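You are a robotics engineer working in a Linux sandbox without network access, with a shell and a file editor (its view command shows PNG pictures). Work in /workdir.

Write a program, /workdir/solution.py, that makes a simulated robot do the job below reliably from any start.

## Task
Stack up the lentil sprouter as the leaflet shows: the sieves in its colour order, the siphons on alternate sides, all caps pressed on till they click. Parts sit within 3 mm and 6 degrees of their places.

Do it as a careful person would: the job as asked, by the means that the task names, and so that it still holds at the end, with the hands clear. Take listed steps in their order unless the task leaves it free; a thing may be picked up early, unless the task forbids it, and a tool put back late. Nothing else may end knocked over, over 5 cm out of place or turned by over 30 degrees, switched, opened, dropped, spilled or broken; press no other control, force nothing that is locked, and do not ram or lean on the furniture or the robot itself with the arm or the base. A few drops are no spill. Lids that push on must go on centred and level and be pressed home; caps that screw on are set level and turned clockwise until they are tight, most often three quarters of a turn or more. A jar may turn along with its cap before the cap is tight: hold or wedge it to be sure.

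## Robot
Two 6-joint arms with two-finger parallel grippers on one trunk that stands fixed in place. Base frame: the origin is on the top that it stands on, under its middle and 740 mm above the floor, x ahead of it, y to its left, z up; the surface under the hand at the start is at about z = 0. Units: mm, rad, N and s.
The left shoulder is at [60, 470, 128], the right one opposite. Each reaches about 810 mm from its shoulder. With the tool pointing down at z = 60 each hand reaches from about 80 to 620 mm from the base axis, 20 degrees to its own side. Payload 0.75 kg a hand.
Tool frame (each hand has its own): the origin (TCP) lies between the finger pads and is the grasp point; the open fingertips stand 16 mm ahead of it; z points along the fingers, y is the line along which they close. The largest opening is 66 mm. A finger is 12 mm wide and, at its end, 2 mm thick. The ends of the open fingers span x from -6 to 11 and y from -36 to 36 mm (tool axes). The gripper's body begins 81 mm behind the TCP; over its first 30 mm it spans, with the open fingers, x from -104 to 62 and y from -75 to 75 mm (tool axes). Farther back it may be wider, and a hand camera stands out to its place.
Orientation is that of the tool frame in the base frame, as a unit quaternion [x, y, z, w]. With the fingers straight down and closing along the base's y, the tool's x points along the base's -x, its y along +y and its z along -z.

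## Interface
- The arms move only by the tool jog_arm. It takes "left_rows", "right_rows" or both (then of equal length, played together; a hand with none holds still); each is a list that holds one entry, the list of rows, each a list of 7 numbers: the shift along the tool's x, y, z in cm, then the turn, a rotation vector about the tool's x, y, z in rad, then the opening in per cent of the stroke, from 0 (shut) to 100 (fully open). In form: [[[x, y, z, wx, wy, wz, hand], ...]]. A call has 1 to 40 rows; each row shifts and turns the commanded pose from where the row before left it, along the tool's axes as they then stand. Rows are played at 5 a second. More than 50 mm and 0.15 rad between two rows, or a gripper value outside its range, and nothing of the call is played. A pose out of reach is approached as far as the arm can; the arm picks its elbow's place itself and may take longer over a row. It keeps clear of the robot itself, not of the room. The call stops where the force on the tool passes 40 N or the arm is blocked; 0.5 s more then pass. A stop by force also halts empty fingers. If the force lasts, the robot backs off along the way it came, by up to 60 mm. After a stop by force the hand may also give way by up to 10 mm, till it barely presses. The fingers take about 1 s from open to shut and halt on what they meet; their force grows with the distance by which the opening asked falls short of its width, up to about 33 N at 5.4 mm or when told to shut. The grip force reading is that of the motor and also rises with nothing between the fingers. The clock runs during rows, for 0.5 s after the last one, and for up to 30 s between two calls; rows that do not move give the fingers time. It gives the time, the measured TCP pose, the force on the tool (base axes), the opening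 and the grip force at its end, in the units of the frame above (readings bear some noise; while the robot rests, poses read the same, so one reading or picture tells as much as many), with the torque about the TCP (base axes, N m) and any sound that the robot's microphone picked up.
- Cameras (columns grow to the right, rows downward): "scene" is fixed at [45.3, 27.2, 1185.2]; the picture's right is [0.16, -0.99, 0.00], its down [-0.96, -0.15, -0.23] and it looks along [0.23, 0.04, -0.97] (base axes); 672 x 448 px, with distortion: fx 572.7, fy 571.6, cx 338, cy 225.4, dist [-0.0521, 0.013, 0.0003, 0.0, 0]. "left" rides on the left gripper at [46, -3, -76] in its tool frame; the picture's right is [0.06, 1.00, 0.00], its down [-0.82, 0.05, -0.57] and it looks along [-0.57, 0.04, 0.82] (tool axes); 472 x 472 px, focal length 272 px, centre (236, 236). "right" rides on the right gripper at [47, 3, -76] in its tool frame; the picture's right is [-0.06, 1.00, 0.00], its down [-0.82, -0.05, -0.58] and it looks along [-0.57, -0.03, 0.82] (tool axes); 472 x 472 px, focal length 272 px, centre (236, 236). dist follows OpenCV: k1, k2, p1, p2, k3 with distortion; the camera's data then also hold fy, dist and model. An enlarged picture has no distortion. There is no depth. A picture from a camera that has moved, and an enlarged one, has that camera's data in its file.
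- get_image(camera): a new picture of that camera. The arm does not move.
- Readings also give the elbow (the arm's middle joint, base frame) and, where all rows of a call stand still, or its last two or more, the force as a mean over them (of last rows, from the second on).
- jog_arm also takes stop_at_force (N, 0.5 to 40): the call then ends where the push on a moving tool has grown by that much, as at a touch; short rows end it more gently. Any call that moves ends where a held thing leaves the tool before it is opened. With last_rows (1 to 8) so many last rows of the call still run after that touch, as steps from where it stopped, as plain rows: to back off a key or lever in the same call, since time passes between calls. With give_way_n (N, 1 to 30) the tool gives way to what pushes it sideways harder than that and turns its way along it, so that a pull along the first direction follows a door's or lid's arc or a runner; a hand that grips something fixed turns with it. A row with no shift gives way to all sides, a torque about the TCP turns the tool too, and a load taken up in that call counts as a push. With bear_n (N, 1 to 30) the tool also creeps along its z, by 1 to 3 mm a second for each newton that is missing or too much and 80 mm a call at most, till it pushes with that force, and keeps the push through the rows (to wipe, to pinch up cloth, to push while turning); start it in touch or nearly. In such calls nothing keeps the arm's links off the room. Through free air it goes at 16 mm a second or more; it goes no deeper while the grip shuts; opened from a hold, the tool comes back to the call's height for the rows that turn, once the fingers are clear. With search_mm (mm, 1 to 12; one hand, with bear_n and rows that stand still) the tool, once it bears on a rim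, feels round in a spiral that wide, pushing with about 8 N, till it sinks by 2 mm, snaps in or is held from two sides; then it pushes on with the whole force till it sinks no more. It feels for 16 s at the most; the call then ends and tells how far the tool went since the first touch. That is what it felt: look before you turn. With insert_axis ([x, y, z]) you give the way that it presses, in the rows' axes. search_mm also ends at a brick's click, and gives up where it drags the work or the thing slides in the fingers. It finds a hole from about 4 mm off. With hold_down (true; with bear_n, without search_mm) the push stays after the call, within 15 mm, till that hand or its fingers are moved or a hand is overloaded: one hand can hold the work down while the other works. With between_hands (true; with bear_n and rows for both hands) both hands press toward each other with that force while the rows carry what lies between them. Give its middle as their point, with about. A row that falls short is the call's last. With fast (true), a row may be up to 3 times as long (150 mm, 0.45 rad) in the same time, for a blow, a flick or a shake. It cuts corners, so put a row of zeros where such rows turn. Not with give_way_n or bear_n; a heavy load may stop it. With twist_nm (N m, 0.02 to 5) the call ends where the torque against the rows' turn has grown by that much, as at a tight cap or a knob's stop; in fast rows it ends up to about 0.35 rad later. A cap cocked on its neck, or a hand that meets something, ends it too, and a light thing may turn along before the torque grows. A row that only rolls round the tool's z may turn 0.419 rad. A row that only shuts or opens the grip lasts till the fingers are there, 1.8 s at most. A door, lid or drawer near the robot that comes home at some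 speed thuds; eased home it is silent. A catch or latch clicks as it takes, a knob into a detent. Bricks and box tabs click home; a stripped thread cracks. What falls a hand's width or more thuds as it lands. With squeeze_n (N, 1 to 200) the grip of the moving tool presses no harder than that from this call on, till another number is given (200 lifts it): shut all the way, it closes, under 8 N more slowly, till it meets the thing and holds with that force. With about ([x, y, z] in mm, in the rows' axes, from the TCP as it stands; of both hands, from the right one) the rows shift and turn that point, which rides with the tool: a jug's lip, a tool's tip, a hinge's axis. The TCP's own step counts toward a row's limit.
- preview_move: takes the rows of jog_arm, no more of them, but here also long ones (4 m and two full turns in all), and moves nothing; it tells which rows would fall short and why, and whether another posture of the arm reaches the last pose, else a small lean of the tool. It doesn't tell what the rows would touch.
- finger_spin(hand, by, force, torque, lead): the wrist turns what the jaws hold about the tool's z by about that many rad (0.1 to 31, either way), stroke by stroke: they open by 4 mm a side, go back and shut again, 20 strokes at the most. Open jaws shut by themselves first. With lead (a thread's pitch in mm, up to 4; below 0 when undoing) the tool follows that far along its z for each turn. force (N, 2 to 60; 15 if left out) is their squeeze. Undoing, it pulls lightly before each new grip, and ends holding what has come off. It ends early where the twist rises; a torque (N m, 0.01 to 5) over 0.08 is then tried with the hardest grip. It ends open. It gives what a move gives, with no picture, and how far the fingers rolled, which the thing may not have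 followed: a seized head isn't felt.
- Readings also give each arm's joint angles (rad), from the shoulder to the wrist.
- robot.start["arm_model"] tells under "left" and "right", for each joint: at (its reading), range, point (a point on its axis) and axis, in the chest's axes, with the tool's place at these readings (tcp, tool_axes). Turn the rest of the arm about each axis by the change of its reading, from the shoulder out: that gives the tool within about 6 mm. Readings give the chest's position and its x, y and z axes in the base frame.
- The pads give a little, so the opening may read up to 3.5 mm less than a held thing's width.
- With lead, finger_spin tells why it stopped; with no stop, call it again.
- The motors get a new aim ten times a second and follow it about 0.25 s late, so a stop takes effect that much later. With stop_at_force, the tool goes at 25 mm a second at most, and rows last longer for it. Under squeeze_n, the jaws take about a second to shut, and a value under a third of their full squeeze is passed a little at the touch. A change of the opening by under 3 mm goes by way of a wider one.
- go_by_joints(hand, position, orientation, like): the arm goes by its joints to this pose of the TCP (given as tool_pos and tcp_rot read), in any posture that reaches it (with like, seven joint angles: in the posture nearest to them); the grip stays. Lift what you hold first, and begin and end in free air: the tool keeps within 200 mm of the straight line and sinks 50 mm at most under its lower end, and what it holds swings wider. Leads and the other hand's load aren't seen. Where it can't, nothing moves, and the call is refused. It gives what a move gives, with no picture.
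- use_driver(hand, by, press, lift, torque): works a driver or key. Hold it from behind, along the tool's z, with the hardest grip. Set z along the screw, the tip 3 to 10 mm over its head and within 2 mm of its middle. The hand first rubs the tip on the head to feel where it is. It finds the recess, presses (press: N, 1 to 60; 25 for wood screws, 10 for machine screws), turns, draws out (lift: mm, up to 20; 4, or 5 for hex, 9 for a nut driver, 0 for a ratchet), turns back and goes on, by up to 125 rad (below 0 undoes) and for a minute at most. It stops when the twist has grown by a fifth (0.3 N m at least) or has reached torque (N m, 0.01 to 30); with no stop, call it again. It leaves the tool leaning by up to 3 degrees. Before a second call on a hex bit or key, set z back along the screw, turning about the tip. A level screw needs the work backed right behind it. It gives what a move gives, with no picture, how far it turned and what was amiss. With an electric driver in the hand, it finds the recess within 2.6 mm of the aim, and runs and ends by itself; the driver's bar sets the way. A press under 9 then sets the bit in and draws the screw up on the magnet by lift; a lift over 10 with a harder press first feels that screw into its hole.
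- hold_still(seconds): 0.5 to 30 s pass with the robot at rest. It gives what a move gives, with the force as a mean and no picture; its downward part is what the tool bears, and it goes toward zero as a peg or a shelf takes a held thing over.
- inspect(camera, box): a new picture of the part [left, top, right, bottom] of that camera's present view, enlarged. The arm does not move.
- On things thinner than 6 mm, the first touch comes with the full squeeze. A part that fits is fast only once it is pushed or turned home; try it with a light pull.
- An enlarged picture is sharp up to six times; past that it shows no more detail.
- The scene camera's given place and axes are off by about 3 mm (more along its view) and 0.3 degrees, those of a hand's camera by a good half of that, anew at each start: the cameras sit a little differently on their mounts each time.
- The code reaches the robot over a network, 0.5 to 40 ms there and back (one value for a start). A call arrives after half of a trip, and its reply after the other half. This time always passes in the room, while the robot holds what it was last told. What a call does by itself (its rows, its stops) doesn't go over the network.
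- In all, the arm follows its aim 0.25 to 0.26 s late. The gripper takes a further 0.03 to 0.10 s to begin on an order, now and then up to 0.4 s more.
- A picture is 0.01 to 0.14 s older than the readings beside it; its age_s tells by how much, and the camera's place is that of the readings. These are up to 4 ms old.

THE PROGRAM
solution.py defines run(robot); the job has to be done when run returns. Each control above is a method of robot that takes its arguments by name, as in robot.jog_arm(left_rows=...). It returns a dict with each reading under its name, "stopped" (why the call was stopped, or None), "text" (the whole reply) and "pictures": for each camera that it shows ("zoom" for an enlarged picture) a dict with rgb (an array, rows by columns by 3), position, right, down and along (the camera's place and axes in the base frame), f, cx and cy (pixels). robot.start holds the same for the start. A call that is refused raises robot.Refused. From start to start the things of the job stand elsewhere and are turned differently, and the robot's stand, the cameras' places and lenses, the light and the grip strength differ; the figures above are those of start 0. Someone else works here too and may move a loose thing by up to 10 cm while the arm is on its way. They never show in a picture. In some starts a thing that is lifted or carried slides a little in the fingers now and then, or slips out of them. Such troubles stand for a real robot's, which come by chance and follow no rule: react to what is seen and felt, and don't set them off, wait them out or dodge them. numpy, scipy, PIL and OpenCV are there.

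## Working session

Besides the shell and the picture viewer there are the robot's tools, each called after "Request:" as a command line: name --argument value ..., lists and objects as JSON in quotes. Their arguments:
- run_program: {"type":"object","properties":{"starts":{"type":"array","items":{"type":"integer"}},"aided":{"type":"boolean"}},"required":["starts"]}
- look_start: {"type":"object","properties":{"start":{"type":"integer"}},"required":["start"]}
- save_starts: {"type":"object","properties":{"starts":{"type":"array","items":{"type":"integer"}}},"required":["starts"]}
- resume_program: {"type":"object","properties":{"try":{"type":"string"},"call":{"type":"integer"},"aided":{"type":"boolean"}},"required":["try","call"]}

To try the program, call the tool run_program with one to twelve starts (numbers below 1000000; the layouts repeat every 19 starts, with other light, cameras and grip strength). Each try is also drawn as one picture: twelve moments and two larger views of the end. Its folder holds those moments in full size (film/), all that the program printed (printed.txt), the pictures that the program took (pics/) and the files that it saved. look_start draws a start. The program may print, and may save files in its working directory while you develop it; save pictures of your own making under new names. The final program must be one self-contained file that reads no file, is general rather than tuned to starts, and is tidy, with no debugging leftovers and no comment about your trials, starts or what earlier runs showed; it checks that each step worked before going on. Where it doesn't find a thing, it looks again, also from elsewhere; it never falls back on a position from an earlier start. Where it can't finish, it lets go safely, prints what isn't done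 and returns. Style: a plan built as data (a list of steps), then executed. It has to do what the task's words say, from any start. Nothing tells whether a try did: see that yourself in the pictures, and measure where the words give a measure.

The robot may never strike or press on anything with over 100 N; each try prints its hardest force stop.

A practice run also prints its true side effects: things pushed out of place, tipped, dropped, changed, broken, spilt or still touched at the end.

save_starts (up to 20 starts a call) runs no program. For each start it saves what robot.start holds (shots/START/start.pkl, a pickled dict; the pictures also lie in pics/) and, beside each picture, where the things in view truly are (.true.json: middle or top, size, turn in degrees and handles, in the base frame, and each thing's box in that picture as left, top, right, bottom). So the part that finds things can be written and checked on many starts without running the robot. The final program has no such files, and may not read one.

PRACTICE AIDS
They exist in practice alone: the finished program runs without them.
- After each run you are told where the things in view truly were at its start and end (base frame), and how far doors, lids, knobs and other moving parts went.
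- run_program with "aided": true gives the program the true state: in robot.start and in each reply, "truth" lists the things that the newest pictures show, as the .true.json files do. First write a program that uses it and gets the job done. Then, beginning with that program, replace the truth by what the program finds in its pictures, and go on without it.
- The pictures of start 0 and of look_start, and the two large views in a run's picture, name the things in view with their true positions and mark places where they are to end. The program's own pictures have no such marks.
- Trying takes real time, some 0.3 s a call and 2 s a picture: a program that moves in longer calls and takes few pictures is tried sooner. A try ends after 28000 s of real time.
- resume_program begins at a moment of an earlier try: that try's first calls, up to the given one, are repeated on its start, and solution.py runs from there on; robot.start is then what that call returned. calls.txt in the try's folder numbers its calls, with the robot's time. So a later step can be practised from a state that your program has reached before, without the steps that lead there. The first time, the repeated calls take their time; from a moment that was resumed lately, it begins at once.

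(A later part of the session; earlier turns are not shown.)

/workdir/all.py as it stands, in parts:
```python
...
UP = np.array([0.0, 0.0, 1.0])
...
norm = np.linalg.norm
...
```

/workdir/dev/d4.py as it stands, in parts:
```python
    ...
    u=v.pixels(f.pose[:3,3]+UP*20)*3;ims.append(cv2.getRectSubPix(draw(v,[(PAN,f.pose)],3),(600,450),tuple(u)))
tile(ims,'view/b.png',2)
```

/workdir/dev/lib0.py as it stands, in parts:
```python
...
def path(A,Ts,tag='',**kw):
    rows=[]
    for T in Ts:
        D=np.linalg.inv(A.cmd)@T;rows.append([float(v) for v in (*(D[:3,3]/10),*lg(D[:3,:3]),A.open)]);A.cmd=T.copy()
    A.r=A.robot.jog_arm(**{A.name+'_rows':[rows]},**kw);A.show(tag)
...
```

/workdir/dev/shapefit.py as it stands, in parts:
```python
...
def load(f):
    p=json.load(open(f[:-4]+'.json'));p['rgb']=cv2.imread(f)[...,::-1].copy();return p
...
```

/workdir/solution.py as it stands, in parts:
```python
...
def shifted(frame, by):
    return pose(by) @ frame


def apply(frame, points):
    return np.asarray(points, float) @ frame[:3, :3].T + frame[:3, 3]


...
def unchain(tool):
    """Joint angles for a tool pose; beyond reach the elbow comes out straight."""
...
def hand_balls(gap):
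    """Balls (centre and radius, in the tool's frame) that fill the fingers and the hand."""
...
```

View /workdir/view/a.png

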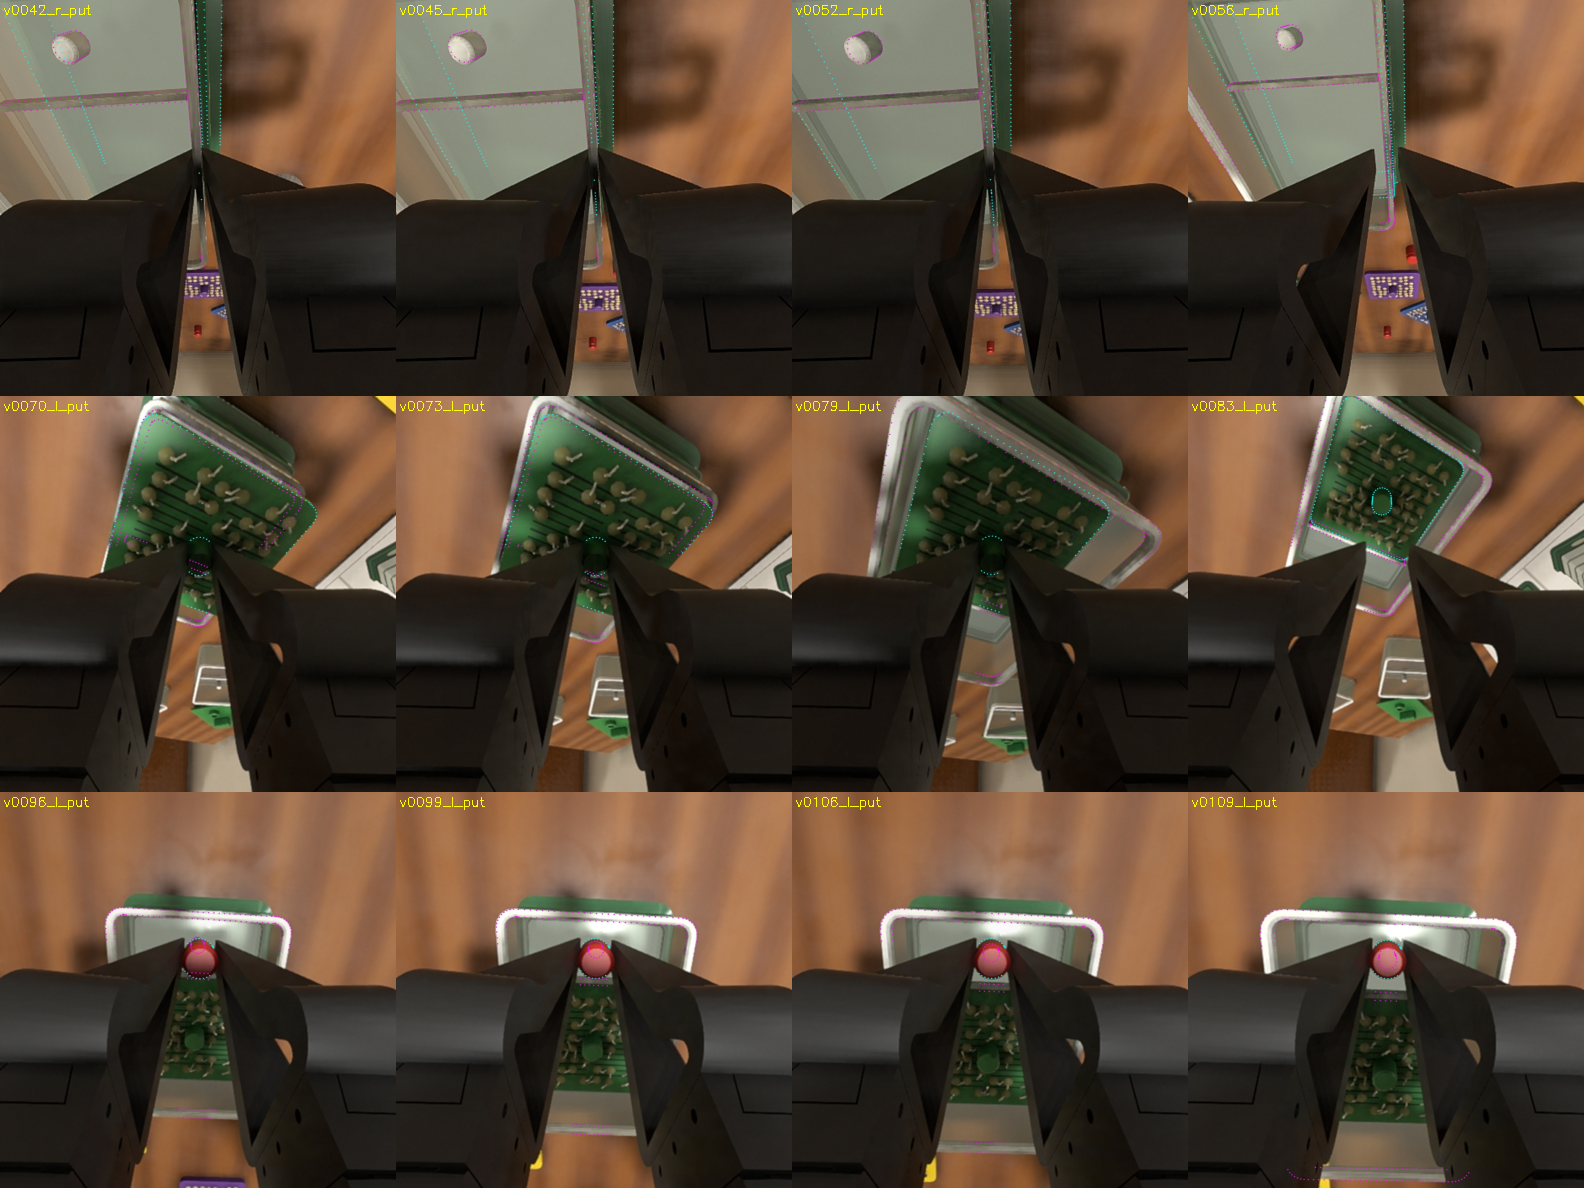

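```bash
cd /workdir && cat > dev/scan.py <<'E'
import sys;sys.path.insert(0,'.')
from solution import *
S=pickle.load(open('runs/030_start97/scan.pkl','rb'))
ok,bad,edge=[],[],[]
for name,tools,t in S:
    sh=np.array([60,470 if name=='left' else -470,128.])
    tools=[shifted(T,-sh) for T in tools]
    if 'every' in t: ok.append(tools[-1])
    elif "robot's body" in t:
        k=int(re.search(r'row (\d+)',t)[1])-1
        if k>=2: edge.append(tools[k]);ok.append(tools[k-1])
        bad.append(tools[-1])
print(len(ok),len(edge),len(bad))
hb=hand_balls(40)
def feat(T,H):
    P=apply(T,hb[:,:3]);r=np.hypot(np.hypot(P[:,0],P[:,1]),np.maximum(P[:,2]+128-H,0))-hb[:,3]
    i=r.argmin();return r[i],P[i,2]+128,i,unchain(T)[5]
if __name__=='__main__':
  for H in (85,100,128,150,170,200):
    print(H,[np.percentile([feat(T,H)[0] for T in L],[0,5,25,50,75,95,100]).round() for L in(ok,edge,bad)])
  for T in sorted(edge,key=lambda T:abs(unchain(T)[5]))[::2]: print(np.array(feat(T,128)),unchain(T))
E
python3 dev/scan.py
```

```text
588 198 233
85 [array([ 62.,  85., 110., 128., 151., 175., 191.]), array([ 75.,  80.,  93., 105., 112., 121., 126.]), array([ 56.,  73.,  84.,  97., 108., 122., 190.])]
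100 [array([ 55.,  83., 108., 126., 150., 175., 191.]), array([ 72.,  78.,  91., 102., 110., 120., 126.]), array([ 55.,  70.,  83.,  96., 107., 122., 190.])]
128 [array([ 49.,  80., 105., 124., 149., 175., 191.]), array([ 57.,  73.,  87.,  97., 108., 117., 125.]), array([ 50.,  67.,  82.,  95., 107., 122., 190.])]
150 [array([ 49.,  79., 103., 124., 149., 175., 191.]), array([ 49.,  71.,  85.,  96., 107., 117., 125.]), array([ 47.,  64.,  82.,  95., 107., 122., 190.])]
170 [array([ 47.,  78., 103., 124., 149., 175., 191.]), array([ 47.,  71.,  84.,  96., 107., 117., 125.]), array([ 47.,  64.,  82.,  95., 107., 122., 190.])]
200 [array([ 47.,  76., 103., 124., 149., 175., 191.]), array([ 47.,  68.,  83.,  95., 107., 117., 125.]), array([ 47.,  64.,  82.,  95., 107., 122., 190.])]
[102.26  86.56  13.     0.02] [ 1.49 -0.48  2.51  0.14  1.45  0.02]
[110.39  82.49   1.    -0.07] [-0.05 -0.37  2.48 -0.06  1.45 -0.07]
[113.87 159.92  35.     0.14] [-0.28 -0.37  2.6   0.32  1.14  0.14]
[ 86.41 150.94  35.     0.21] [-1.01 -0.43  2.67 -0.27  1.13  0.21]
[114.74 120.85  27.    -0.24] [ 0.24 -0.39  2.63 -0.35  1.07 -0.24]
[101.18  88.43   1.     0.32] [ 0.67 -0.5   2.52 -0.15  1.49  0.32]
[ 92.84 102.72   1.    -0.35] [ 0.73 -0.06  2.38  0.08  1.71 -0.35]
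[113.98  79.62   1.    -0.4 ] [ 0.06 -0.41  2.49 -0.02  1.38 -0.4 ]
[92.91 83.5  13.    0.44] [ 1.16 -0.39  2.51  0.11  1.46  0.44]
[ 99.9  106.64  35.     0.5 ] [-0.33 -0.34  2.74 -0.17  0.75  0.5 ]
[ 86.26 115.26  13.     0.54] [-1.76 -0.14  2.38 -0.07  1.73  0.54]
[120.38  92.38  29.     0.59] [-0.2  -0.2   2.54  0.15  1.14  0.59]
[121.39  77.87  13.     0.6 ] [-1.7  -0.17  2.39  0.06  1.46  0.6 ]
[95.88 83.25 13.    0.65] [0.3  0.03 2.36 0.01 1.63 0.65]
[108.66  81.9    1.    -0.67] [ 0.6  -0.24  2.43 -0.13  1.47 -0.67]
[ 98.26 153.74  29.     0.69] [-1.56 -0.5   2.54 -0.06  1.38  0.69]
[112.17  81.53  13.     0.74] [ 0.08 -0.1   2.37 -0.03  1.53  0.74]
[106.53 138.84  25.    -0.76] [ 1.01 -0.3   2.48 -0.33  1.39 -0.76]
[97.01 85.61 13.    0.79] [-1.24 -0.23  2.44  0.05  1.51  0.79]
[105.76 156.61  32.     0.84] [ 0.31 -0.45  2.67  0.05  0.89  0.84]
[100.28  83.52  13.     0.89] [-1.84 -0.27  2.45 -0.01  1.47  0.89]
[101.83 134.63  31.     0.92] [ 1.55 -0.42  2.62  0.02  1.06  0.92]
[105.6   76.75   1.    -0.94] [ 0.96 -0.08  2.39 -0.06  1.52 -0.94]
[101.85 153.05  32.     0.95] [ 1.51 -0.42  2.66  0.29  0.9   0.95]
[ 67.   150.83  25.    -0.98] [-0.94 -0.57  2.58 -0.16  1.4  -0.98]
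[93.18 82.26 13.    1.01] [-0.93 -0.25  2.47 -0.1   1.48  1.01]
[86.82 84.14 13.    1.03] [-1.6  -0.28  2.48 -0.04  1.49  1.03]
[74.08 94.67  1.   -1.03] [ 0.15 -0.24  2.47  0.01  1.58 -1.03]
[82.45 83.99  1.   -1.05] [-1.58 -0.11  2.44 -0.11  1.56 -1.05]
[ 84.23 150.22  25.    -1.07] [-0.06 -0.57  2.59  0.16  1.32 -1.07]
[108.16  76.72  13.     1.1 ] [-0.7  -0.2   2.43 -0.01  1.44  1.1 ]
[ 95.15 155.77  27.    -1.13] [ 1.81 -0.62  2.63  0.02  1.05 -1.13]
[91.38 81.9   1.   -1.14] [ 1.01 -0.21  2.45 -0.01  1.5  -1.14]
[113.3   69.69   1.    -1.16] [ 1.03  0.04  2.34  0.02  1.53 -1.16]
[108.46 116.92  29.     1.16] [ 1.04 -0.27  2.52  0.08  1.2   1.16]
[108.68 147.82  25.    -1.18] [ 1.46 -0.27  2.44 -0.05  1.41 -1.18]
[ 90.93 147.61  29.     1.24] [ 0.04 -0.59  2.59 -0.21  1.25  1.24]
[ 79.34 145.12  29.     1.24] [-0.   -0.34  2.52  0.07  1.43  1.24]
[114.44  86.21  29.     1.24] [-1.12 -0.21  2.57  0.12  1.01  1.24]
[85.73 78.82 13.    1.26] [-0.31 -0.17  2.46  0.03  1.5   1.26]
[88.68 79.12  1.   -1.27] [ 1.51 -0.25  2.48 -0.06  1.47 -1.27]
[ 97.81 146.98  29.     1.28] [ 1.07 -0.32  2.48 -0.04  1.39  1.28]
[107.96 125.29  34.    -1.3 ] [ 0.47 -0.26  2.67 -0.03  0.74 -1.3 ]
[77.83 90.25 13.    1.32] [ 1.74 -0.07  2.42 -0.02  1.61  1.32]
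[ 89.1  144.95  29.     1.33] [ 0.23 -0.46  2.57 -0.24  1.33  1.33]
[ 66.46 150.21  25.    -1.34] [-0.79 -0.53  2.59  0.13  1.4  -1.34]
[107.36 145.3   29.     1.37] [ 0.88 -0.28  2.45 -0.08  1.38  1.37]
[105.58 144.42  25.    -1.38] [-0.44 -0.24  2.46 -0.22  1.42 -1.38]
[ 97.19 149.73  29.     1.4 ] [-1.04 -0.41  2.51  0.18  1.35  1.4 ]
[ 88.26 147.03  29.     1.41] [ 1.61 -0.28  2.5   0.15  1.46  1.41]
[ 77.64 149.45  29.     1.42] [ 0.45 -0.51  2.56 -0.07  1.35  1.42]
[101.61  80.41  13.     1.49] [ 1.44 -0.08  2.39  0.    1.54  1.49]
[ 97.39 149.37  25.    -1.52] [-0.71 -0.42  2.53  0.28  1.35 -1.52]
[ 81.07 141.71  29.     1.52] [-0.06 -0.3   2.52 -0.02  1.43  1.52]
[ 92.87 168.92  32.     1.53] [-0.43 -0.53  2.67  0.12  0.92  1.53]
[ 73.38 152.87  29.     1.55] [-1.02 -0.42  2.55 -0.16  1.45  1.55]
[103.16 164.33  32.     1.58] [-0.25 -0.41  2.62 -0.02  0.97  1.58]
[81.97 78.24 12.    1.6 ] [ 0.35 -0.17  2.49  0.15  1.51  1.6 ]
[ 75.27 145.53  29.     1.62] [-0.74 -0.34  2.54  0.02  1.44  1.62]
[ 92.29 146.73  29.     1.62] [ 1.25 -0.53  2.57 -0.27  1.27  1.62]
[117.22 143.97  25.    -1.65] [-0.18 -0.22  2.42 -0.03  1.39 -1.65]
[100.77 162.89  32.     1.69] [-1.1  -0.44  2.65  0.16  0.93  1.69]
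[ 68.14 147.94  24.    -1.73] [ 0.58 -0.57  2.59 -0.11  1.38 -1.73]
[ 91.88 162.25  34.    -1.74] [ 0.15 -0.5   2.68  0.18  0.9  -1.74]
[ 78.85 152.67  29.     1.77] [ 1.58 -0.47  2.54 -0.15  1.41  1.77]
[101.92  76.06  12.     1.78] [-0.47 -0.18  2.44  0.09  1.47  1.78]
[ 99.03 127.12  29.     1.78] [ 0.33 -0.42  2.59 -0.37  1.2   1.78]
[107.08  71.49   0.    -1.83] [ 0.59  0.16  2.31  0.    1.62 -1.83]
[ 72.64 144.71  29.     1.85] [ 0.77 -0.34  2.55 -0.25  1.47  1.85]
[116.26  73.45  12.     1.86] [-0.14 -0.11  2.4   0.11  1.47  1.86]
[ 96.   141.81  24.    -1.88] [ 1.   -0.26  2.48 -0.13  1.44 -1.88]
[75.2  90.44 12.    1.9 ] [ 0.42 -0.33  2.5  -0.05  1.53  1.9 ]
[ 78.64 151.09  25.    -1.92] [-1.6  -0.59  2.57  0.1   1.33 -1.92]
[100.65  80.02   0.    -1.94] [ 0.01 -0.09  2.39  0.04  1.54 -1.94]
[82.79 75.85  0.   -1.96] [ 0.14 -0.24  2.5  -0.03  1.47 -1.96]
[117.06 143.14  28.     1.97] [ 0.84 -0.23  2.42 -0.01  1.4   1.97]
[92.99 74.38 12.    1.97] [-0.87 -0.15  2.45 -0.02  1.49  1.97]
[100.4   75.44   0.    -1.99] [-0.1  -0.01  2.38  0.03  1.55 -1.99]
[113.7   77.64  12.     2.  ] [ 0.1  -0.18  2.41 -0.01  1.46  2.  ]
[ 96.85 146.26  28.     2.01] [ 0.64 -0.47  2.53 -0.01  1.3   2.01]
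[ 76.34 155.99  28.     2.05] [ 1.89 -0.45  2.53 -0.01  1.46  2.05]
[95.78 81.28  0.   -2.08] [-0.03 -0.23  2.46  0.11  1.49 -2.08]
[ 86.83 165.57  30.     2.11] [ 0.17 -0.63  2.61 -0.13  1.17  2.11]
[111.35 125.99  25.    -2.12] [ 0.31 -0.28  2.5   0.3   1.3  -2.12]
[78.52 81.87 12.    2.15] [-0.56 -0.09  2.44 -0.07  1.58  2.15]
[107.93 149.72  24.    -2.22] [-0.9  -0.35  2.46  0.12  1.38 -2.22]
[ 83.28 150.79  24.    -2.26] [-0.57 -0.38  2.52  0.17  1.46 -2.26]
[97.38 80.09  0.   -2.3 ] [ 0.42 -0.02  2.38  0.01  1.6  -2.3 ]
[103.02 145.18  24.    -2.37] [ 0.07 -0.36  2.48  0.08  1.37 -2.37]
[ 82.22 150.49  28.     2.41] [ 0.48 -0.38  2.52 -0.04  1.47  2.41]
[96.52 80.75  0.   -2.47] [-0.51 -0.08  2.4   0.09  1.58 -2.47]
[ 91.61 148.28  24.    -2.5 ] [-0.23 -0.61  2.57  0.06  1.26 -2.5 ]
[102.12 192.16  37.    -2.51] [-0.62 -0.49  2.6   0.14  1.12 -2.51]
[ 91.33 149.77  28.     2.52] [ 1.81 -0.48  2.54 -0.29  1.38  2.52]
[ 96.26 151.23  28.     2.6 ] [ 1.66 -0.56  2.54 -0.04  1.32  2.6 ]
[103.66  85.7   12.     2.65] [1.37 0.11 2.32 0.05 1.71 2.65]
[ 99.49 151.08  24.    -2.66] [ 0.07 -0.39  2.49  0.24  1.44 -2.66]
[87.13 96.51 12.    2.72] [-0.22 -0.33  2.47 -0.01  1.59  2.72]
[ 56.54 167.92  37.    -2.78] [ 0.05 -0.45  2.66 -0.05  1.08 -2.78]
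```

```bash
cd /workdir && cat > dev/scan2.py <<'E'
from scan import *
for d in (-20,0,20,40,60,80):
    print(d,[np.percentile([norm(apply(T,(0,0,-d))) for T in L],[0,1,5,25,50,75,95,99,100]).round() for L in(ok,edge,bad)])
for d in (-20,0,10,20,30,40,60):
    f=lambda T:norm(apply(T,np.outer(np.arange(d,200,2),-UP)),axis=1).min()
    print('seg',d,[np.percentile([f(T) for T in L],[0,1,5,25,50,75,95,99,100]).round() for L in(ok,edge,bad)])
E
python3 dev/scan2.py
```

```text
588 198 233
-20 [array([ 94., 102., 114., 154., 196., 215., 234., 244., 247.]), array([ 95., 100., 105., 123., 138., 156., 200., 213., 227.]), array([130., 139., 145., 160., 171., 185., 216., 223., 227.])]
0 [array([102., 106., 116., 153., 193., 213., 230., 235., 238.]), array([103., 104., 111., 125., 138., 155., 190., 202., 215.]), array([134., 136., 142., 155., 166., 179., 208., 229., 231.])]
20 [array([105., 113., 122., 157., 193., 212., 230., 238., 247.]), array([105., 108., 116., 129., 143., 159., 182., 192., 205.]), array([128., 131., 139., 152., 164., 176., 197., 238., 240.])]
40 [array([113., 120., 130., 161., 192., 213., 237., 245., 259.]), array([112., 115., 123., 136., 150., 163., 178., 185., 196.]), array([123., 129., 137., 150., 162., 175., 190., 248., 250.])]
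60 [array([123., 127., 139., 167., 194., 216., 246., 256., 273.]), array([121., 123., 131., 145., 156., 170., 183., 189., 198.]), array([121., 128., 137., 150., 164., 177., 195., 261., 262.])]
80 [array([134., 139., 149., 173., 198., 224., 258., 268., 287.]), array([132., 133., 142., 153., 165., 177., 195., 202., 212.]), array([123., 128., 138., 151., 168., 179., 205., 273., 277.])]
seg -20 [array([ 94., 101., 114., 148., 184., 205., 224., 231., 236.]), array([ 95., 100., 105., 122., 138., 151., 172., 177., 181.]), array([121., 127., 134., 146., 158., 169., 181., 222., 224.])]
seg 0 [array([102., 106., 116., 150., 186., 206., 226., 233., 237.]), array([103., 104., 111., 125., 138., 153., 172., 177., 181.]), array([121., 127., 135., 147., 158., 169., 181., 229., 231.])]
seg 10 [array([103., 109., 118., 152., 186., 207., 228., 235., 241.]), array([104., 106., 114., 127., 140., 155., 172., 177., 181.]), array([121., 127., 135., 147., 158., 169., 181., 233., 236.])]
seg 20 [array([105., 113., 122., 155., 186., 208., 230., 238., 247.]), array([105., 108., 116., 129., 142., 158., 172., 177., 181.]), array([121., 127., 135., 147., 159., 169., 184., 238., 240.])]
seg 30 [array([109., 117., 126., 158., 188., 209., 234., 241., 253.]), array([108., 111., 119., 131., 146., 159., 173., 179., 181.]), array([121., 127., 135., 147., 159., 170., 185., 243., 245.])]
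seg 40 [array([113., 120., 130., 160., 189., 212., 237., 245., 259.]), array([112., 115., 123., 136., 149., 162., 175., 181., 185.]), array([121., 127., 135., 148., 160., 171., 187., 248., 250.])]
seg 60 [array([123., 127., 139., 166., 192., 216., 246., 256., 273.]), array([121., 123., 131., 145., 156., 169., 182., 187., 198.]), array([121., 127., 136., 149., 163., 175., 195., 261., 262.])]
```

```bash
cd /workdir && cat > dev/scan2.py <<'E'
from scan import *
from scipy.optimize import least_squares
E=np.array(edge);O=np.array(ok);B=np.array(bad)
def dist(p,L): return norm(L[:,:3,3]-p[0]*L[:,:3,2]-[0,0,p[1]],axis=1)-p[2]
for p0 in([50,-60,150],[100,-128,220],[0,-128,150]):
    p=least_squares(dist,p0,args=(E,),loss='cauchy',f_scale=2).x
    print(p,[np.percentile(dist(p,L),[0,1,5,25,50,75,95,99,100]).round() for L in(O,E,B)])
r=dist(p,E)
for T,x in zip(E,r):
    if abs(x)>5: print(round(x),unchain(T),np.hypot(*T[:2,3]).round(),round(T[2,3]+128))
E
python3 dev/scan2.py
```

```text
588 198 233
[  42.47 -170.56  217.55] [array([-43., -33., -22.,  -6.,   4.,  14.,  30.,  39.,  43.]), array([-39., -31., -17.,  -6.,  -0.,   7.,  14.,  17.,  19.]), array([-65., -64., -58., -47., -37., -26., -12.,  39.,  41.])]
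[  42.47 -170.55  217.55] [array([-43., -33., -22.,  -6.,   4.,  14.,  30.,  39.,  43.]), array([-39., -31., -17.,  -6.,  -0.,   7.,  14.,  17.,  19.]), array([-65., -64., -58., -47., -37., -26., -12.,  39.,  41.])]
[  42.47 -170.56  217.55] [array([-43., -33., -22.,  -6.,   4.,  14.,  30.,  39.,  43.]), array([-39., -31., -17.,  -6.,  -0.,   7.,  14.,  17.,  19.]), array([-65., -64., -58., -47., -37., -26., -12.,  39.,  41.])]
-31 [-0.33 -0.34  2.74 -0.17  0.75  0.5 ] 160.0 11
14 [-0.18 -0.22  2.42 -0.03  1.39 -1.65] 150.0 79
10 [-1.46 -0.15  2.39 -0.03  1.71 -0.63] 107.0 110
15 [-1.7  -0.17  2.39  0.06  1.46  0.6 ] 146.0 82
13 [ 0.27 -0.32  2.45  0.08  1.4  -1.6 ] 142.0 87
-12 [ 0.72 -0.36  2.58 -0.15  1.19 -2.31] 140.0 57
10 [-0.59 -0.31  2.48 -0.08  1.25 -1.51] 157.0 69
-15 [-0.56 -0.09  2.44 -0.07  1.58  2.15] 104.0 80
5 [ 0.32 -0.31  2.49 -0.21  1.38 -1.72] 139.0 81
6 [-0.62 -0.47  2.52 -0.15  1.48 -0.1 ] 114.0 101
-22 [-0.08  0.3   2.3   0.04  1.69  1.32] 118.0 57
-15 [-2.02 -0.3   2.59  0.09  1.06 -0.9 ] 152.0 39
6 [-1.6  -0.59  2.57  0.1   1.33 -1.92] 126.0 95
-7 [-0.4  -0.38  2.72  0.49  0.79 -2.75] 185.0 31
11 [-0.23 -0.61  2.57  0.06  1.26 -2.5 ] 138.0 95
-7 [-1.02 -0.42  2.55 -0.16  1.45  1.55] 109.0 89
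-12 [-1.12 -0.21  2.57  0.12  1.01  1.24] 164.0 27
-11 [-0.79 -0.53  2.59  0.13  1.4  -1.34] 105.0 87
8 [-1.17 -0.66  2.6   0.01  1.23 -1.14] 137.0 93
11 [-0.16 -0.03  2.34 -0.1   1.49  1.88] 151.0 69
7 [-0.77  0.08  2.3  -0.02  1.61 -0.66] 141.0 73
-11 [-0.   -0.34  2.52  0.07  1.43  1.24] 111.0 81
5 [-0.44 -0.24  2.46 -0.22  1.42 -1.38] 139.0 80
-6 [ 0.31 -0.45  2.67  0.05  0.89  0.84] 170.0 44
-17 [-1.17 -0.04  2.44 -0.05  1.61 -1.78] 100.0 80
-10 [-0.68 -0.19  2.49 -0.25  1.49 -1.57] 119.0 79
6 [-0.32 -0.11  2.38  0.04  1.59 -2.65] 124.0 89
8 [ 0.04 -0.59  2.59 -0.21  1.25  1.24] 141.0 91
-6 [ 0.42 -0.33  2.5  -0.05  1.53  1.9 ] 102.0 93
-11 [-0.31 -0.17  2.46  0.03  1.5   1.26] 113.0 77
7 [ 0.17 -0.26  2.47  0.07  1.27  1.62] 155.0 66
9 [-0.05 -0.37  2.48 -0.06  1.45 -0.07] 126.0 94
6 [-0.74 -0.24  2.43  0.07  1.49  0.19] 128.0 88
11 [-1.04 -0.41  2.51  0.18  1.35  1.4 ] 141.0 89
-8 [ 0.55 -0.41  2.54 -0.03  1.41  1.66] 112.0 84
12 [-0.64 -0.57  2.56  0.04  1.25  1.15] 143.0 91
-15 [-0.74 -0.34  2.54  0.02  1.44  1.62] 104.0 80
-11 [-1.58 -0.11  2.44 -0.11  1.56 -1.05] 109.0 81
-14 [ 0.47 -0.26  2.67 -0.03  0.74 -1.3 ] 180.0 10
-18 [-0.03 -0.04  2.43  0.01  1.55 -1.31] 107.0 72
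-14 [-0.06 -0.3   2.52 -0.02  1.43  1.52] 111.0 76
-5 [ 0.24 -0.39  2.63 -0.35  1.07 -0.24] 162.0 53
9 [ 0.11 -0.19  2.42  0.11  1.44  1.97] 142.0 78
9 [ 0.6  -0.24  2.43 -0.13  1.47 -0.67] 135.0 87
12 [-0.64 -0.12  2.37 -0.04  1.5   2.03] 142.0 81
-15 [ 0.14 -0.24  2.5  -0.03  1.47 -1.96] 107.0 77
13 [ 0.37 -0.04  2.34  0.02  1.5   1.99] 150.0 72
-27 [-1.73 -0.16  2.57 -0.02  1.07 -2.52] 145.0 21
-11 [ 0.03 -0.37  2.53  0.    1.46 -1.77] 104.0 85
-12 [-1.3  -0.4   2.66  0.28  0.98 -2.65] 161.0 42
15 [-0.9  -0.35  2.46  0.12  1.38 -2.22] 144.0 89
-7 [ 0.58 -0.57  2.59 -0.11  1.38 -1.73] 110.0 89
17 [-0.07 -0.47  2.53  0.27  1.32 -2.38] 149.0 95
8 [ 0.17 -0.63  2.61 -0.13  1.17  2.11] 147.0 87
-11 [-0.61 -0.3   2.51  0.04  1.47 -1.24] 108.0 82
-9 [-0.87 -0.15  2.45 -0.02  1.49  1.97] 119.0 75
11 [-1.76 -0.14  2.38 -0.07  1.73  0.54] 105.0 112
8 [-0.57  0.02  2.32 -0.05  1.65 -0.29] 131.0 86
9 [ 0.07 -0.36  2.48  0.08  1.37 -2.37] 138.0 85
-16 [-0.91 -0.09  2.45  0.06  1.51  1.97] 112.0 70
-39 [-1.1  -0.31  2.66 -0.25  1.15  0.38] 122.0 39
9 [ 0.1  -0.18  2.41 -0.01  1.46  2.  ] 139.0 81
-27 [-1.01 -0.43  2.67 -0.27  1.13  0.21] 132.0 50
7 [-0.75 -0.29  2.49  0.19  1.29 -1.27] 152.0 71
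10 [ 0.64 -0.47  2.53 -0.01  1.3   2.01] 141.0 88
-11 [ 1.55 -0.42  2.62  0.02  1.06  0.92] 151.0 51
-12 [ 0.77 -0.34  2.55 -0.25  1.47  1.85] 110.0 85
-7 [ 0.3  -0.28  2.49  0.09  1.5   0.78] 109.0 86
5 [ 0.71 -0.16  2.41 -0.04  1.47  1.  ] 136.0 78
-24 [ 0.05 -0.45  2.66 -0.05  1.08 -2.78] 135.0 47
-9 [ 0.3  -0.37  2.53  0.06  1.44  1.22] 110.0 84
-12 [ 1.03 -0.31  2.64 -0.05  0.88 -0.97] 170.0 26
-6 [ 0.15 -0.24  2.47  0.01  1.58 -1.03] 101.0 93
-9 [0.85 0.12 2.34 0.09 1.58 1.37] 129.0 62
12 [ 1.25 -0.53  2.57 -0.27  1.27  1.62] 147.0 91
6 [ 1.43 -0.05  2.36 -0.09  1.52  1.73] 140.0 74
11 [ 1.66 -0.56  2.54 -0.04  1.32  2.6 ] 134.0 96
9 [ 1.69 -0.18  2.41 -0.07  1.47 -1.07] 138.0 82
-13 [ 1.6  -0.16  2.46  0.05  1.51  1.27] 110.0 78
-7 [ 1.51 -0.25  2.48 -0.06  1.47 -1.27] 116.0 80
-12 [-0.2  -0.2   2.54  0.15  1.14  0.59] 154.0 38
9 [ 0.06 -0.41  2.49 -0.02  1.38 -0.4 ] 133.0 89
8 [ 0.08 -0.1   2.37 -0.03  1.53  0.74] 136.0 81
9 [ 0.31 -0.28  2.5   0.3   1.3  -2.12] 157.0 73
-7 [ 1.61 -0.28  2.5   0.15  1.46  1.41] 118.0 81
8 [ 0.67 -0.5   2.52 -0.15  1.49  0.32] 112.0 105
17 [-0.28 -0.32  2.44 -0.04  1.38  0.86] 147.0 88
15 [ 0.76 -0.45  2.51 -0.02  1.26 -0.94] 152.0 85
13 [ 0.07 -0.39  2.49  0.24  1.44 -2.66] 134.0 98
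12 [ 1.81 -0.48  2.54 -0.29  1.38  2.52] 137.0 97
-9 [ 0.24 -0.06  2.41  0.    1.52 -1.34] 121.0 71
-32 [ 1.85 -0.43  2.71 -0.14  0.97  0.75] 140.0 33
-11 [ 1.74 -0.07  2.42 -0.02  1.61  1.32] 105.0 84
7 [ 0.19  0.06  2.31  0.01  1.53 -1.17] 149.0 64
-6 [ 0.8   0.01  2.38 -0.06  1.53  1.26] 129.0 67
15 [ 1.01 -0.3   2.48 -0.33  1.39 -0.76] 152.0 87
10 [-0.71 -0.42  2.53  0.28  1.35 -1.52] 143.0 89
10 [ 0.88 -0.28  2.45 -0.08  1.38  1.37] 143.0 81
17 [-0.62 -0.17  2.39  0.08  1.43 -1.95] 152.0 80
-6 [ 0.59  0.16  2.31  0.    1.62 -1.83] 132.0 64
-17 [ 0.35 -0.17  2.49  0.15  1.51  1.6 ] 106.0 77
-11 [-0.18 -0.09  2.43  0.01  1.59 -2.48] 107.0 82
-7 [ 0.48 -0.38  2.52 -0.04  1.47  2.41] 106.0 89
8 [ 1.49 -0.48  2.51  0.14  1.45  0.02] 119.0 101
11 [ 0.98 -0.58  2.56 -0.1   1.27  1.92] 139.0 93
19 [ 1.87 -0.28  2.42 -0.09  1.43 -1.01] 146.0 90
13 [ 0.84 -0.23  2.42 -0.01  1.4   1.97] 147.0 80
-10 [ 0.05 -0.32  2.51 -0.    1.47  1.05] 107.0 83
8 [-0.43 -0.56  2.62  0.2   1.09 -1.98] 160.0 77
-6 [-0.09 -0.31  2.5  -0.09  1.43  1.74] 120.0 80
14 [ 0.71 -0.    2.32 -0.13  1.6   2.6 ] 143.0 83
12 [ 1.46 -0.27  2.44 -0.05  1.41 -1.18] 142.0 84
-7 [-0.28 -0.37  2.6   0.32  1.14  0.14] 154.0 57
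9 [ 0.01  0.03  2.32 -0.09  1.56  1.85] 145.0 73
10 [ 0.93 -0.42  2.5   0.12  1.35 -2.05] 138.0 89
10 [ 1.81 -0.62  2.63  0.02  1.05 -1.13] 161.0 80
```

```bash
cd /workdir && cat > dev/scan2.py <<'E'
from scan import *
from scipy.optimize import least_squares
E=np.array(edge);O=np.array(ok);B=np.array(bad)
def dist(p,L):
    P=L[:,None,:3,3]-np.linspace(p[0],p[1],30)[None,:,None]*L[:,None,:3,2]+p[9]*L[:,None,:3,0]
    a,b=p[2:5],p[5:8];t=np.clip((P-a)@(b-a)/((b-a)@(b-a)),0,1)
    return norm(P-a-t[...,None]*(b-a),axis=2).min(1)-p[8]
rng=np.random.default_rng(0);R=[]
for i in range(30):
    p0=np.array([0,100,0,0,-100,0,0,-100,150,0])+rng.normal(0,40,10)
    r=least_squares(dist,p0,args=(E,),loss='cauchy',f_scale=2);R.append((r.cost,r.x))
R.sort(key=lambda r:r[0])
for c,p in R[:4]:
    print(round(c),p,[np.percentile(dist(p,L),[0,1,5,25,50,75,95,99,100]).round() for L in(O,E,B)])
im=np.full((900,1800,3),255,np.uint8)
for L,c in((O,(0,200,0)),(B,(0,0,255)),(E,(0,0,0))):
  for T in L:
    x,y,z=T[:3,3]
    if c==(0,0,0): cv2.putText(im,str(round(z+128)),(int(450-2*y),int(600-2*x)),0,.4,c)
    elif z+128<42: cv2.circle(im,(int(450-2*y),int(600-2*x)),2,c,-1)
    cv2.circle(im,(int(800+4*np.hypot(x,y)),int(200-4*z)),3,c,-1)
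cv2.imwrite('view/b.png',im)
E
python3 dev/scan2.py
```

```text
588 198 233
888 [ -81.73  -78.44   17.6    52.46 -339.64   12.82  -15.78 -328.57  228.54   -0.32] [array([-62., -56., -49., -32., -18.,   3.,  17.,  24.,  38.]), array([-49., -39., -25.,  -5.,   0.,   6.,  19.,  27.,  33.]), array([-79., -77., -73., -61., -49., -39., -17.,  -3.,  16.])]
893 [  46.24 1032.38   11.65   32.99 -142.79   20.46  -10.95 -132.76  179.79   13.73] [array([-53., -38., -24.,  -3.,   6.,  18.,  38.,  50.,  57.]), array([-42., -39., -16.,  -5.,   0.,   8.,  17.,  21.,  22.]), array([-68., -66., -57., -45., -33., -22.,  -3.,  44.,  61.])]
893 [  46.24  538.98   11.65   32.99 -142.79   20.46  -10.95 -132.76  179.79   13.73] [array([-53., -38., -24.,  -3.,   6.,  18.,  38.,  50.,  57.]), array([-42., -39., -16.,  -5.,   0.,   8.,  17.,  21.,  22.]), array([-68., -66., -57., -45., -33., -22.,  -3.,  44.,  61.])]
893 [  46.24   57.27   11.65   32.99 -142.79   20.45  -10.94 -132.75  179.79   13.73] [array([-53., -38., -24.,  -3.,   6.,  18.,  38.,  50.,  57.]), array([-42., -39., -16.,  -5.,   0.,   8.,  17.,  21.,  22.]), array([-68., -66., -57., -45., -33., -22.,  -3.,  44.,  61.])]
```

View /workdir/view/b.png

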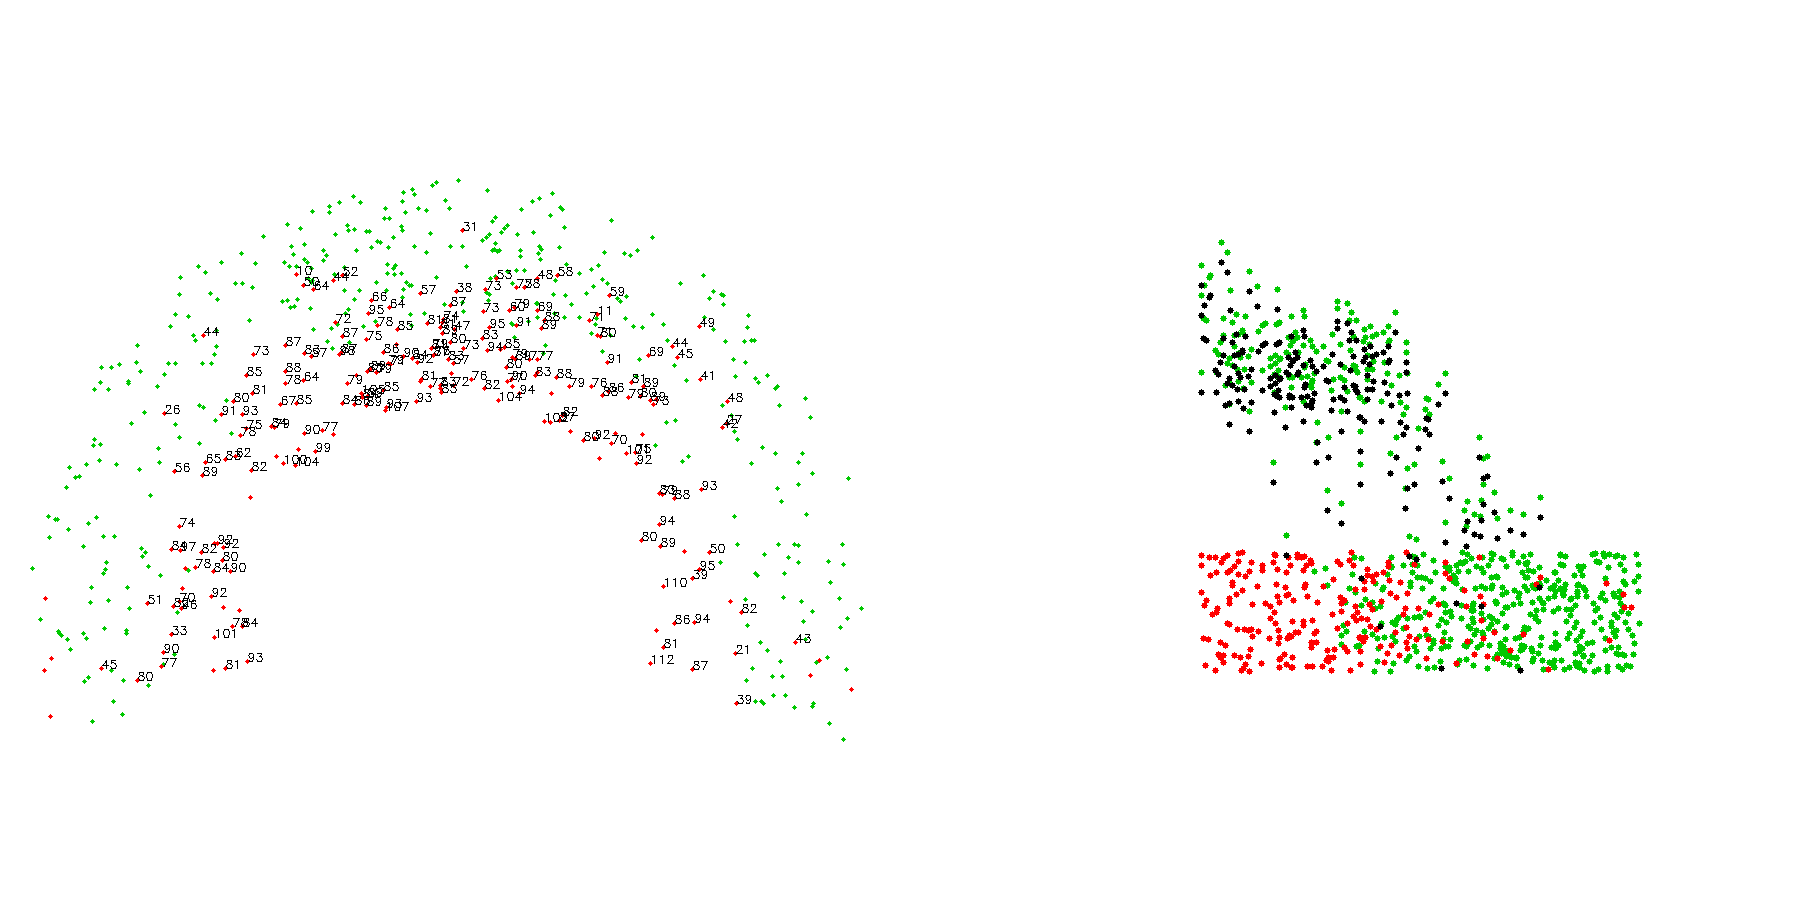

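```bash
cd /workdir && cat > dev/scan2.py <<'E'
from scan import *
from scipy.optimize import least_squares
E=np.array(edge);O=np.array(ok);B=np.array(bad)
for gap in (0,20,40,66):
  hb=hand_balls(gap)
  def dist(p,L):
    P=np.array([apply(T,hb[:,:3]) for T in L]);a=np.hypot(P[...,0],P[...,1])-p[0];b=P[...,2]+128-p[1]
    return (np.hypot(np.maximum(a,0),np.maximum(b,0))+np.minimum(np.maximum(a,b),0)-hb[:,3]).min(1)-p[2]
  r=least_squares(dist,[100,50,15],args=(E,),loss='cauchy',f_scale=2);p=r.x
  print(gap,round(r.cost),p,[np.percentile(dist(p,L),[0,1,5,25,50,75,95,99,100]).round() for L in(O,E,B)])
for T in sorted([T for T in O if T[2,3]+128<45],key=lambda T:np.hypot(*T[:2,3]))[:25]: print(unchain(T),np.hypot(*T[:2,3]).round(),round(T[2,3]+128),round(np.degrees(unchain(T)[[1,2,4]].sum())-180))
E
python3 dev/scan2.py; ls runs | grep -E "start(2|21|40|59|78|97)$"; grep -h "route vent" -A3 runs/*_start{2,21,40,59,78,97}/trace.txt | cut -c1-150 | head -50
```

```text
588 198 233
0 808 [172.05  91.74 -23.49] [array([-37., -27., -17.,  -2.,   7.,  17.,  38.,  46.,  50.]), array([-38., -24., -14.,  -5.,   0.,   5.,  15.,  24.,  32.]), array([-60., -57., -53., -44., -33., -18.,  -8.,  42.,  44.])]
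20 793 [ 75118.95  75060.77 -74989.68] [array([-21., -13.,  -7.,   3.,  12.,  28.,  50.,  59.,  63.]), array([-21., -20., -13.,  -6.,  -0.,   5.,  11.,  17.,  25.]), array([-49., -46., -43., -31., -21., -10.,  -0.,  56.,  61.])]
40 536 [152.17 113.33 -35.4 ] [array([-16.,  -9.,  -3.,   5.,  15.,  34.,  58.,  68.,  75.]), array([-16., -11.,  -8.,  -3.,   0.,   4.,   9.,  11.,  14.]), array([-43., -42., -38., -25., -16.,  -6.,   5.,  62.,  73.])]
66 1091 [ 638.91  676.16 -546.2 ] [array([-30., -26., -19.,   6.,  27.,  51.,  76.,  88.,  99.]), array([-29., -28., -23.,  -9.,  -0.,   7.,  18.,  21.,  24.]), array([-47., -40., -31., -17.,  -3.,   7.,  21.,  81.,  98.])]
[-1.1  -0.33  2.65 -0.25  1.18  0.38] 122.0 44 20
[-1.01 -0.3   2.63  0.06  1.11 -0.08] 129.0 35 17
[ 1.55 -0.07  2.49 -0.06  1.27  0.37] 131.0 36 32
[-0.12  0.05  2.45 -0.16  1.33  0.39] 132.0 32 40
[ 0.03 -0.3   2.7  -0.23  0.96  0.26] 135.0 19 13
[-1.   -0.2   2.63 -0.03  1.02 -0.1 ] 135.0 17 18
[-0.44  0.08  2.44  0.06  1.29 -0.56] 136.0 22 38
[ 1.14 -0.31  2.71  0.37  1.03 -0.7 ] 136.0 27 16
[-1.3   0.05  2.46 -0.1   1.25 -0.03] 137.0 20 35
[ 0.85  0.09  2.41  0.05  1.36 -0.36] 137.0 31 41
[0.24 0.22 2.33 0.09 1.48 0.15] 138.0 34 51
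[-0.15  0.22  2.34  0.2   1.5  -0.57] 139.0 39 53
[ 0.35 -0.02  2.47  0.06  1.25 -0.06] 139.0 30 32
[-0.82  0.04  2.48 -0.16  1.21 -2.05] 139.0 16 34
[-0.9   0.29  2.32  0.01  1.43  0.34] 140.0 17 51
[ 1.85 -0.45  2.7  -0.13  0.99  0.75] 140.0 38 6
[ 1.8   0.15  2.37 -0.03  1.38  2.63] 140.0 27 44
[-0.28 -0.09  2.54  0.04  1.12 -2.75] 141.0 20 24
[-0.38 -0.16  2.56  0.12  1.13 -0.02] 141.0 28 22
[ 0.69 -0.05  2.53 -0.19  1.15  0.28] 143.0 19 28
[ 0.37  0.14  2.37 -0.05  1.37 -0.09] 143.0 27 43
[ 0.36  0.17  2.42 -0.2   1.28  0.09] 144.0 10 42
[ 0.29 -0.24  2.61 -0.02  1.04  0.63] 144.0 26 15
[ 0.11 -0.02  2.45  0.02  1.27 -2.25] 144.0 32 32
[-0.59 -0.33  2.75 -0.3   0.85  0.41] 144.0 13 7
014_start21
017_start2
018_start2
019_start40
022_start59
023_start78
028_start97
030_start97
[543] route vent cap [127.5 369.6  -0. ] inf None
[543] relay 6.273041195445834 left [140.   0.   0.]
[546] take H vent  1.00/1.00
[548] take H vent  1.00/1.00
--
[476] route vent cap [129.95 370.8   -0.  ] inf None
[476] relay 6.4853064665319184 left [140.   0.   0.]
[479] take H vent  1.00/1.00
[481] take H vent  1.00/1.00
--
[524] route vent cap [126.17 364.05   0.  ] 10.549967504284568 ('left', (0, np.float64(0.6981317007977318)))
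[524] relay 6.322528233348535 left [140.   0.   0.]
[527] take H vent  1.00/1.00
[528] TROUBLE the left arm stopped short
[528] route vent cap [126.27 364.09  -0.  ] 10.548634722425533 ('left', (0, np.float64(0.6981317007977318)))
[528] relay 6.308361613988024 left [140.   0.   0.]
[531] take H vent  1.00/1.00
[533] take H vent  1.00/1.00
--
[535] route vent cap [126.29 364.11  -0.01] 10.539638885122368 ('left', (0, np.float64(0.6981317007977318)))
[535] relay 6.307706662565442 left [140.   0.   0.]
[538] take H vent  1.00/1.00
[539] TROUBLE the left arm stopped short
[539] route vent cap [126.29 364.13  -0.01] 10.540739965956732 ('left', (0, np.float64(0.6981317007977318)))
[539] relay 6.308615252131293 left [140.   0.   0.]
[542] take H vent  1.00/1.00
[543] TROUBLE the left arm stopped short
[543] route vent cap [126.29 364.12  -0.01] 10.537251602111521 ('left', (0, np.float64(0.6981317007977318)))
[543] relay 6.308892044957036 left [140.   0.   0.]
[546] take H vent  1.00/1.00
[547] TROUBLE the left arm stopped short
[548] route vent cap [126.29 364.12  -0.01] 10.539090227320857 ('left', (0, np.float64(0.6981317007977318)))
[548] relay 6.308841962993542 left [140.   0.   0.]
[551] take H vent  1.00/1.00
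[552] TROUBLE the left arm stopped short
[553] route vent cap [126.28 364.14  -0.01] 10.538723648376312 ('left', (0, np.float64(0.6981317007977318)))
[553] relay 6.311314319317703 left [140.   0.   0.]
[556] take H vent  1.00/1.00
[557] TROUBLE the left arm stopped shortgrep: runs/*_start21/trace.txt: No such file or directory
grep: runs/*_start78/trace.txt: No such file or directory
```

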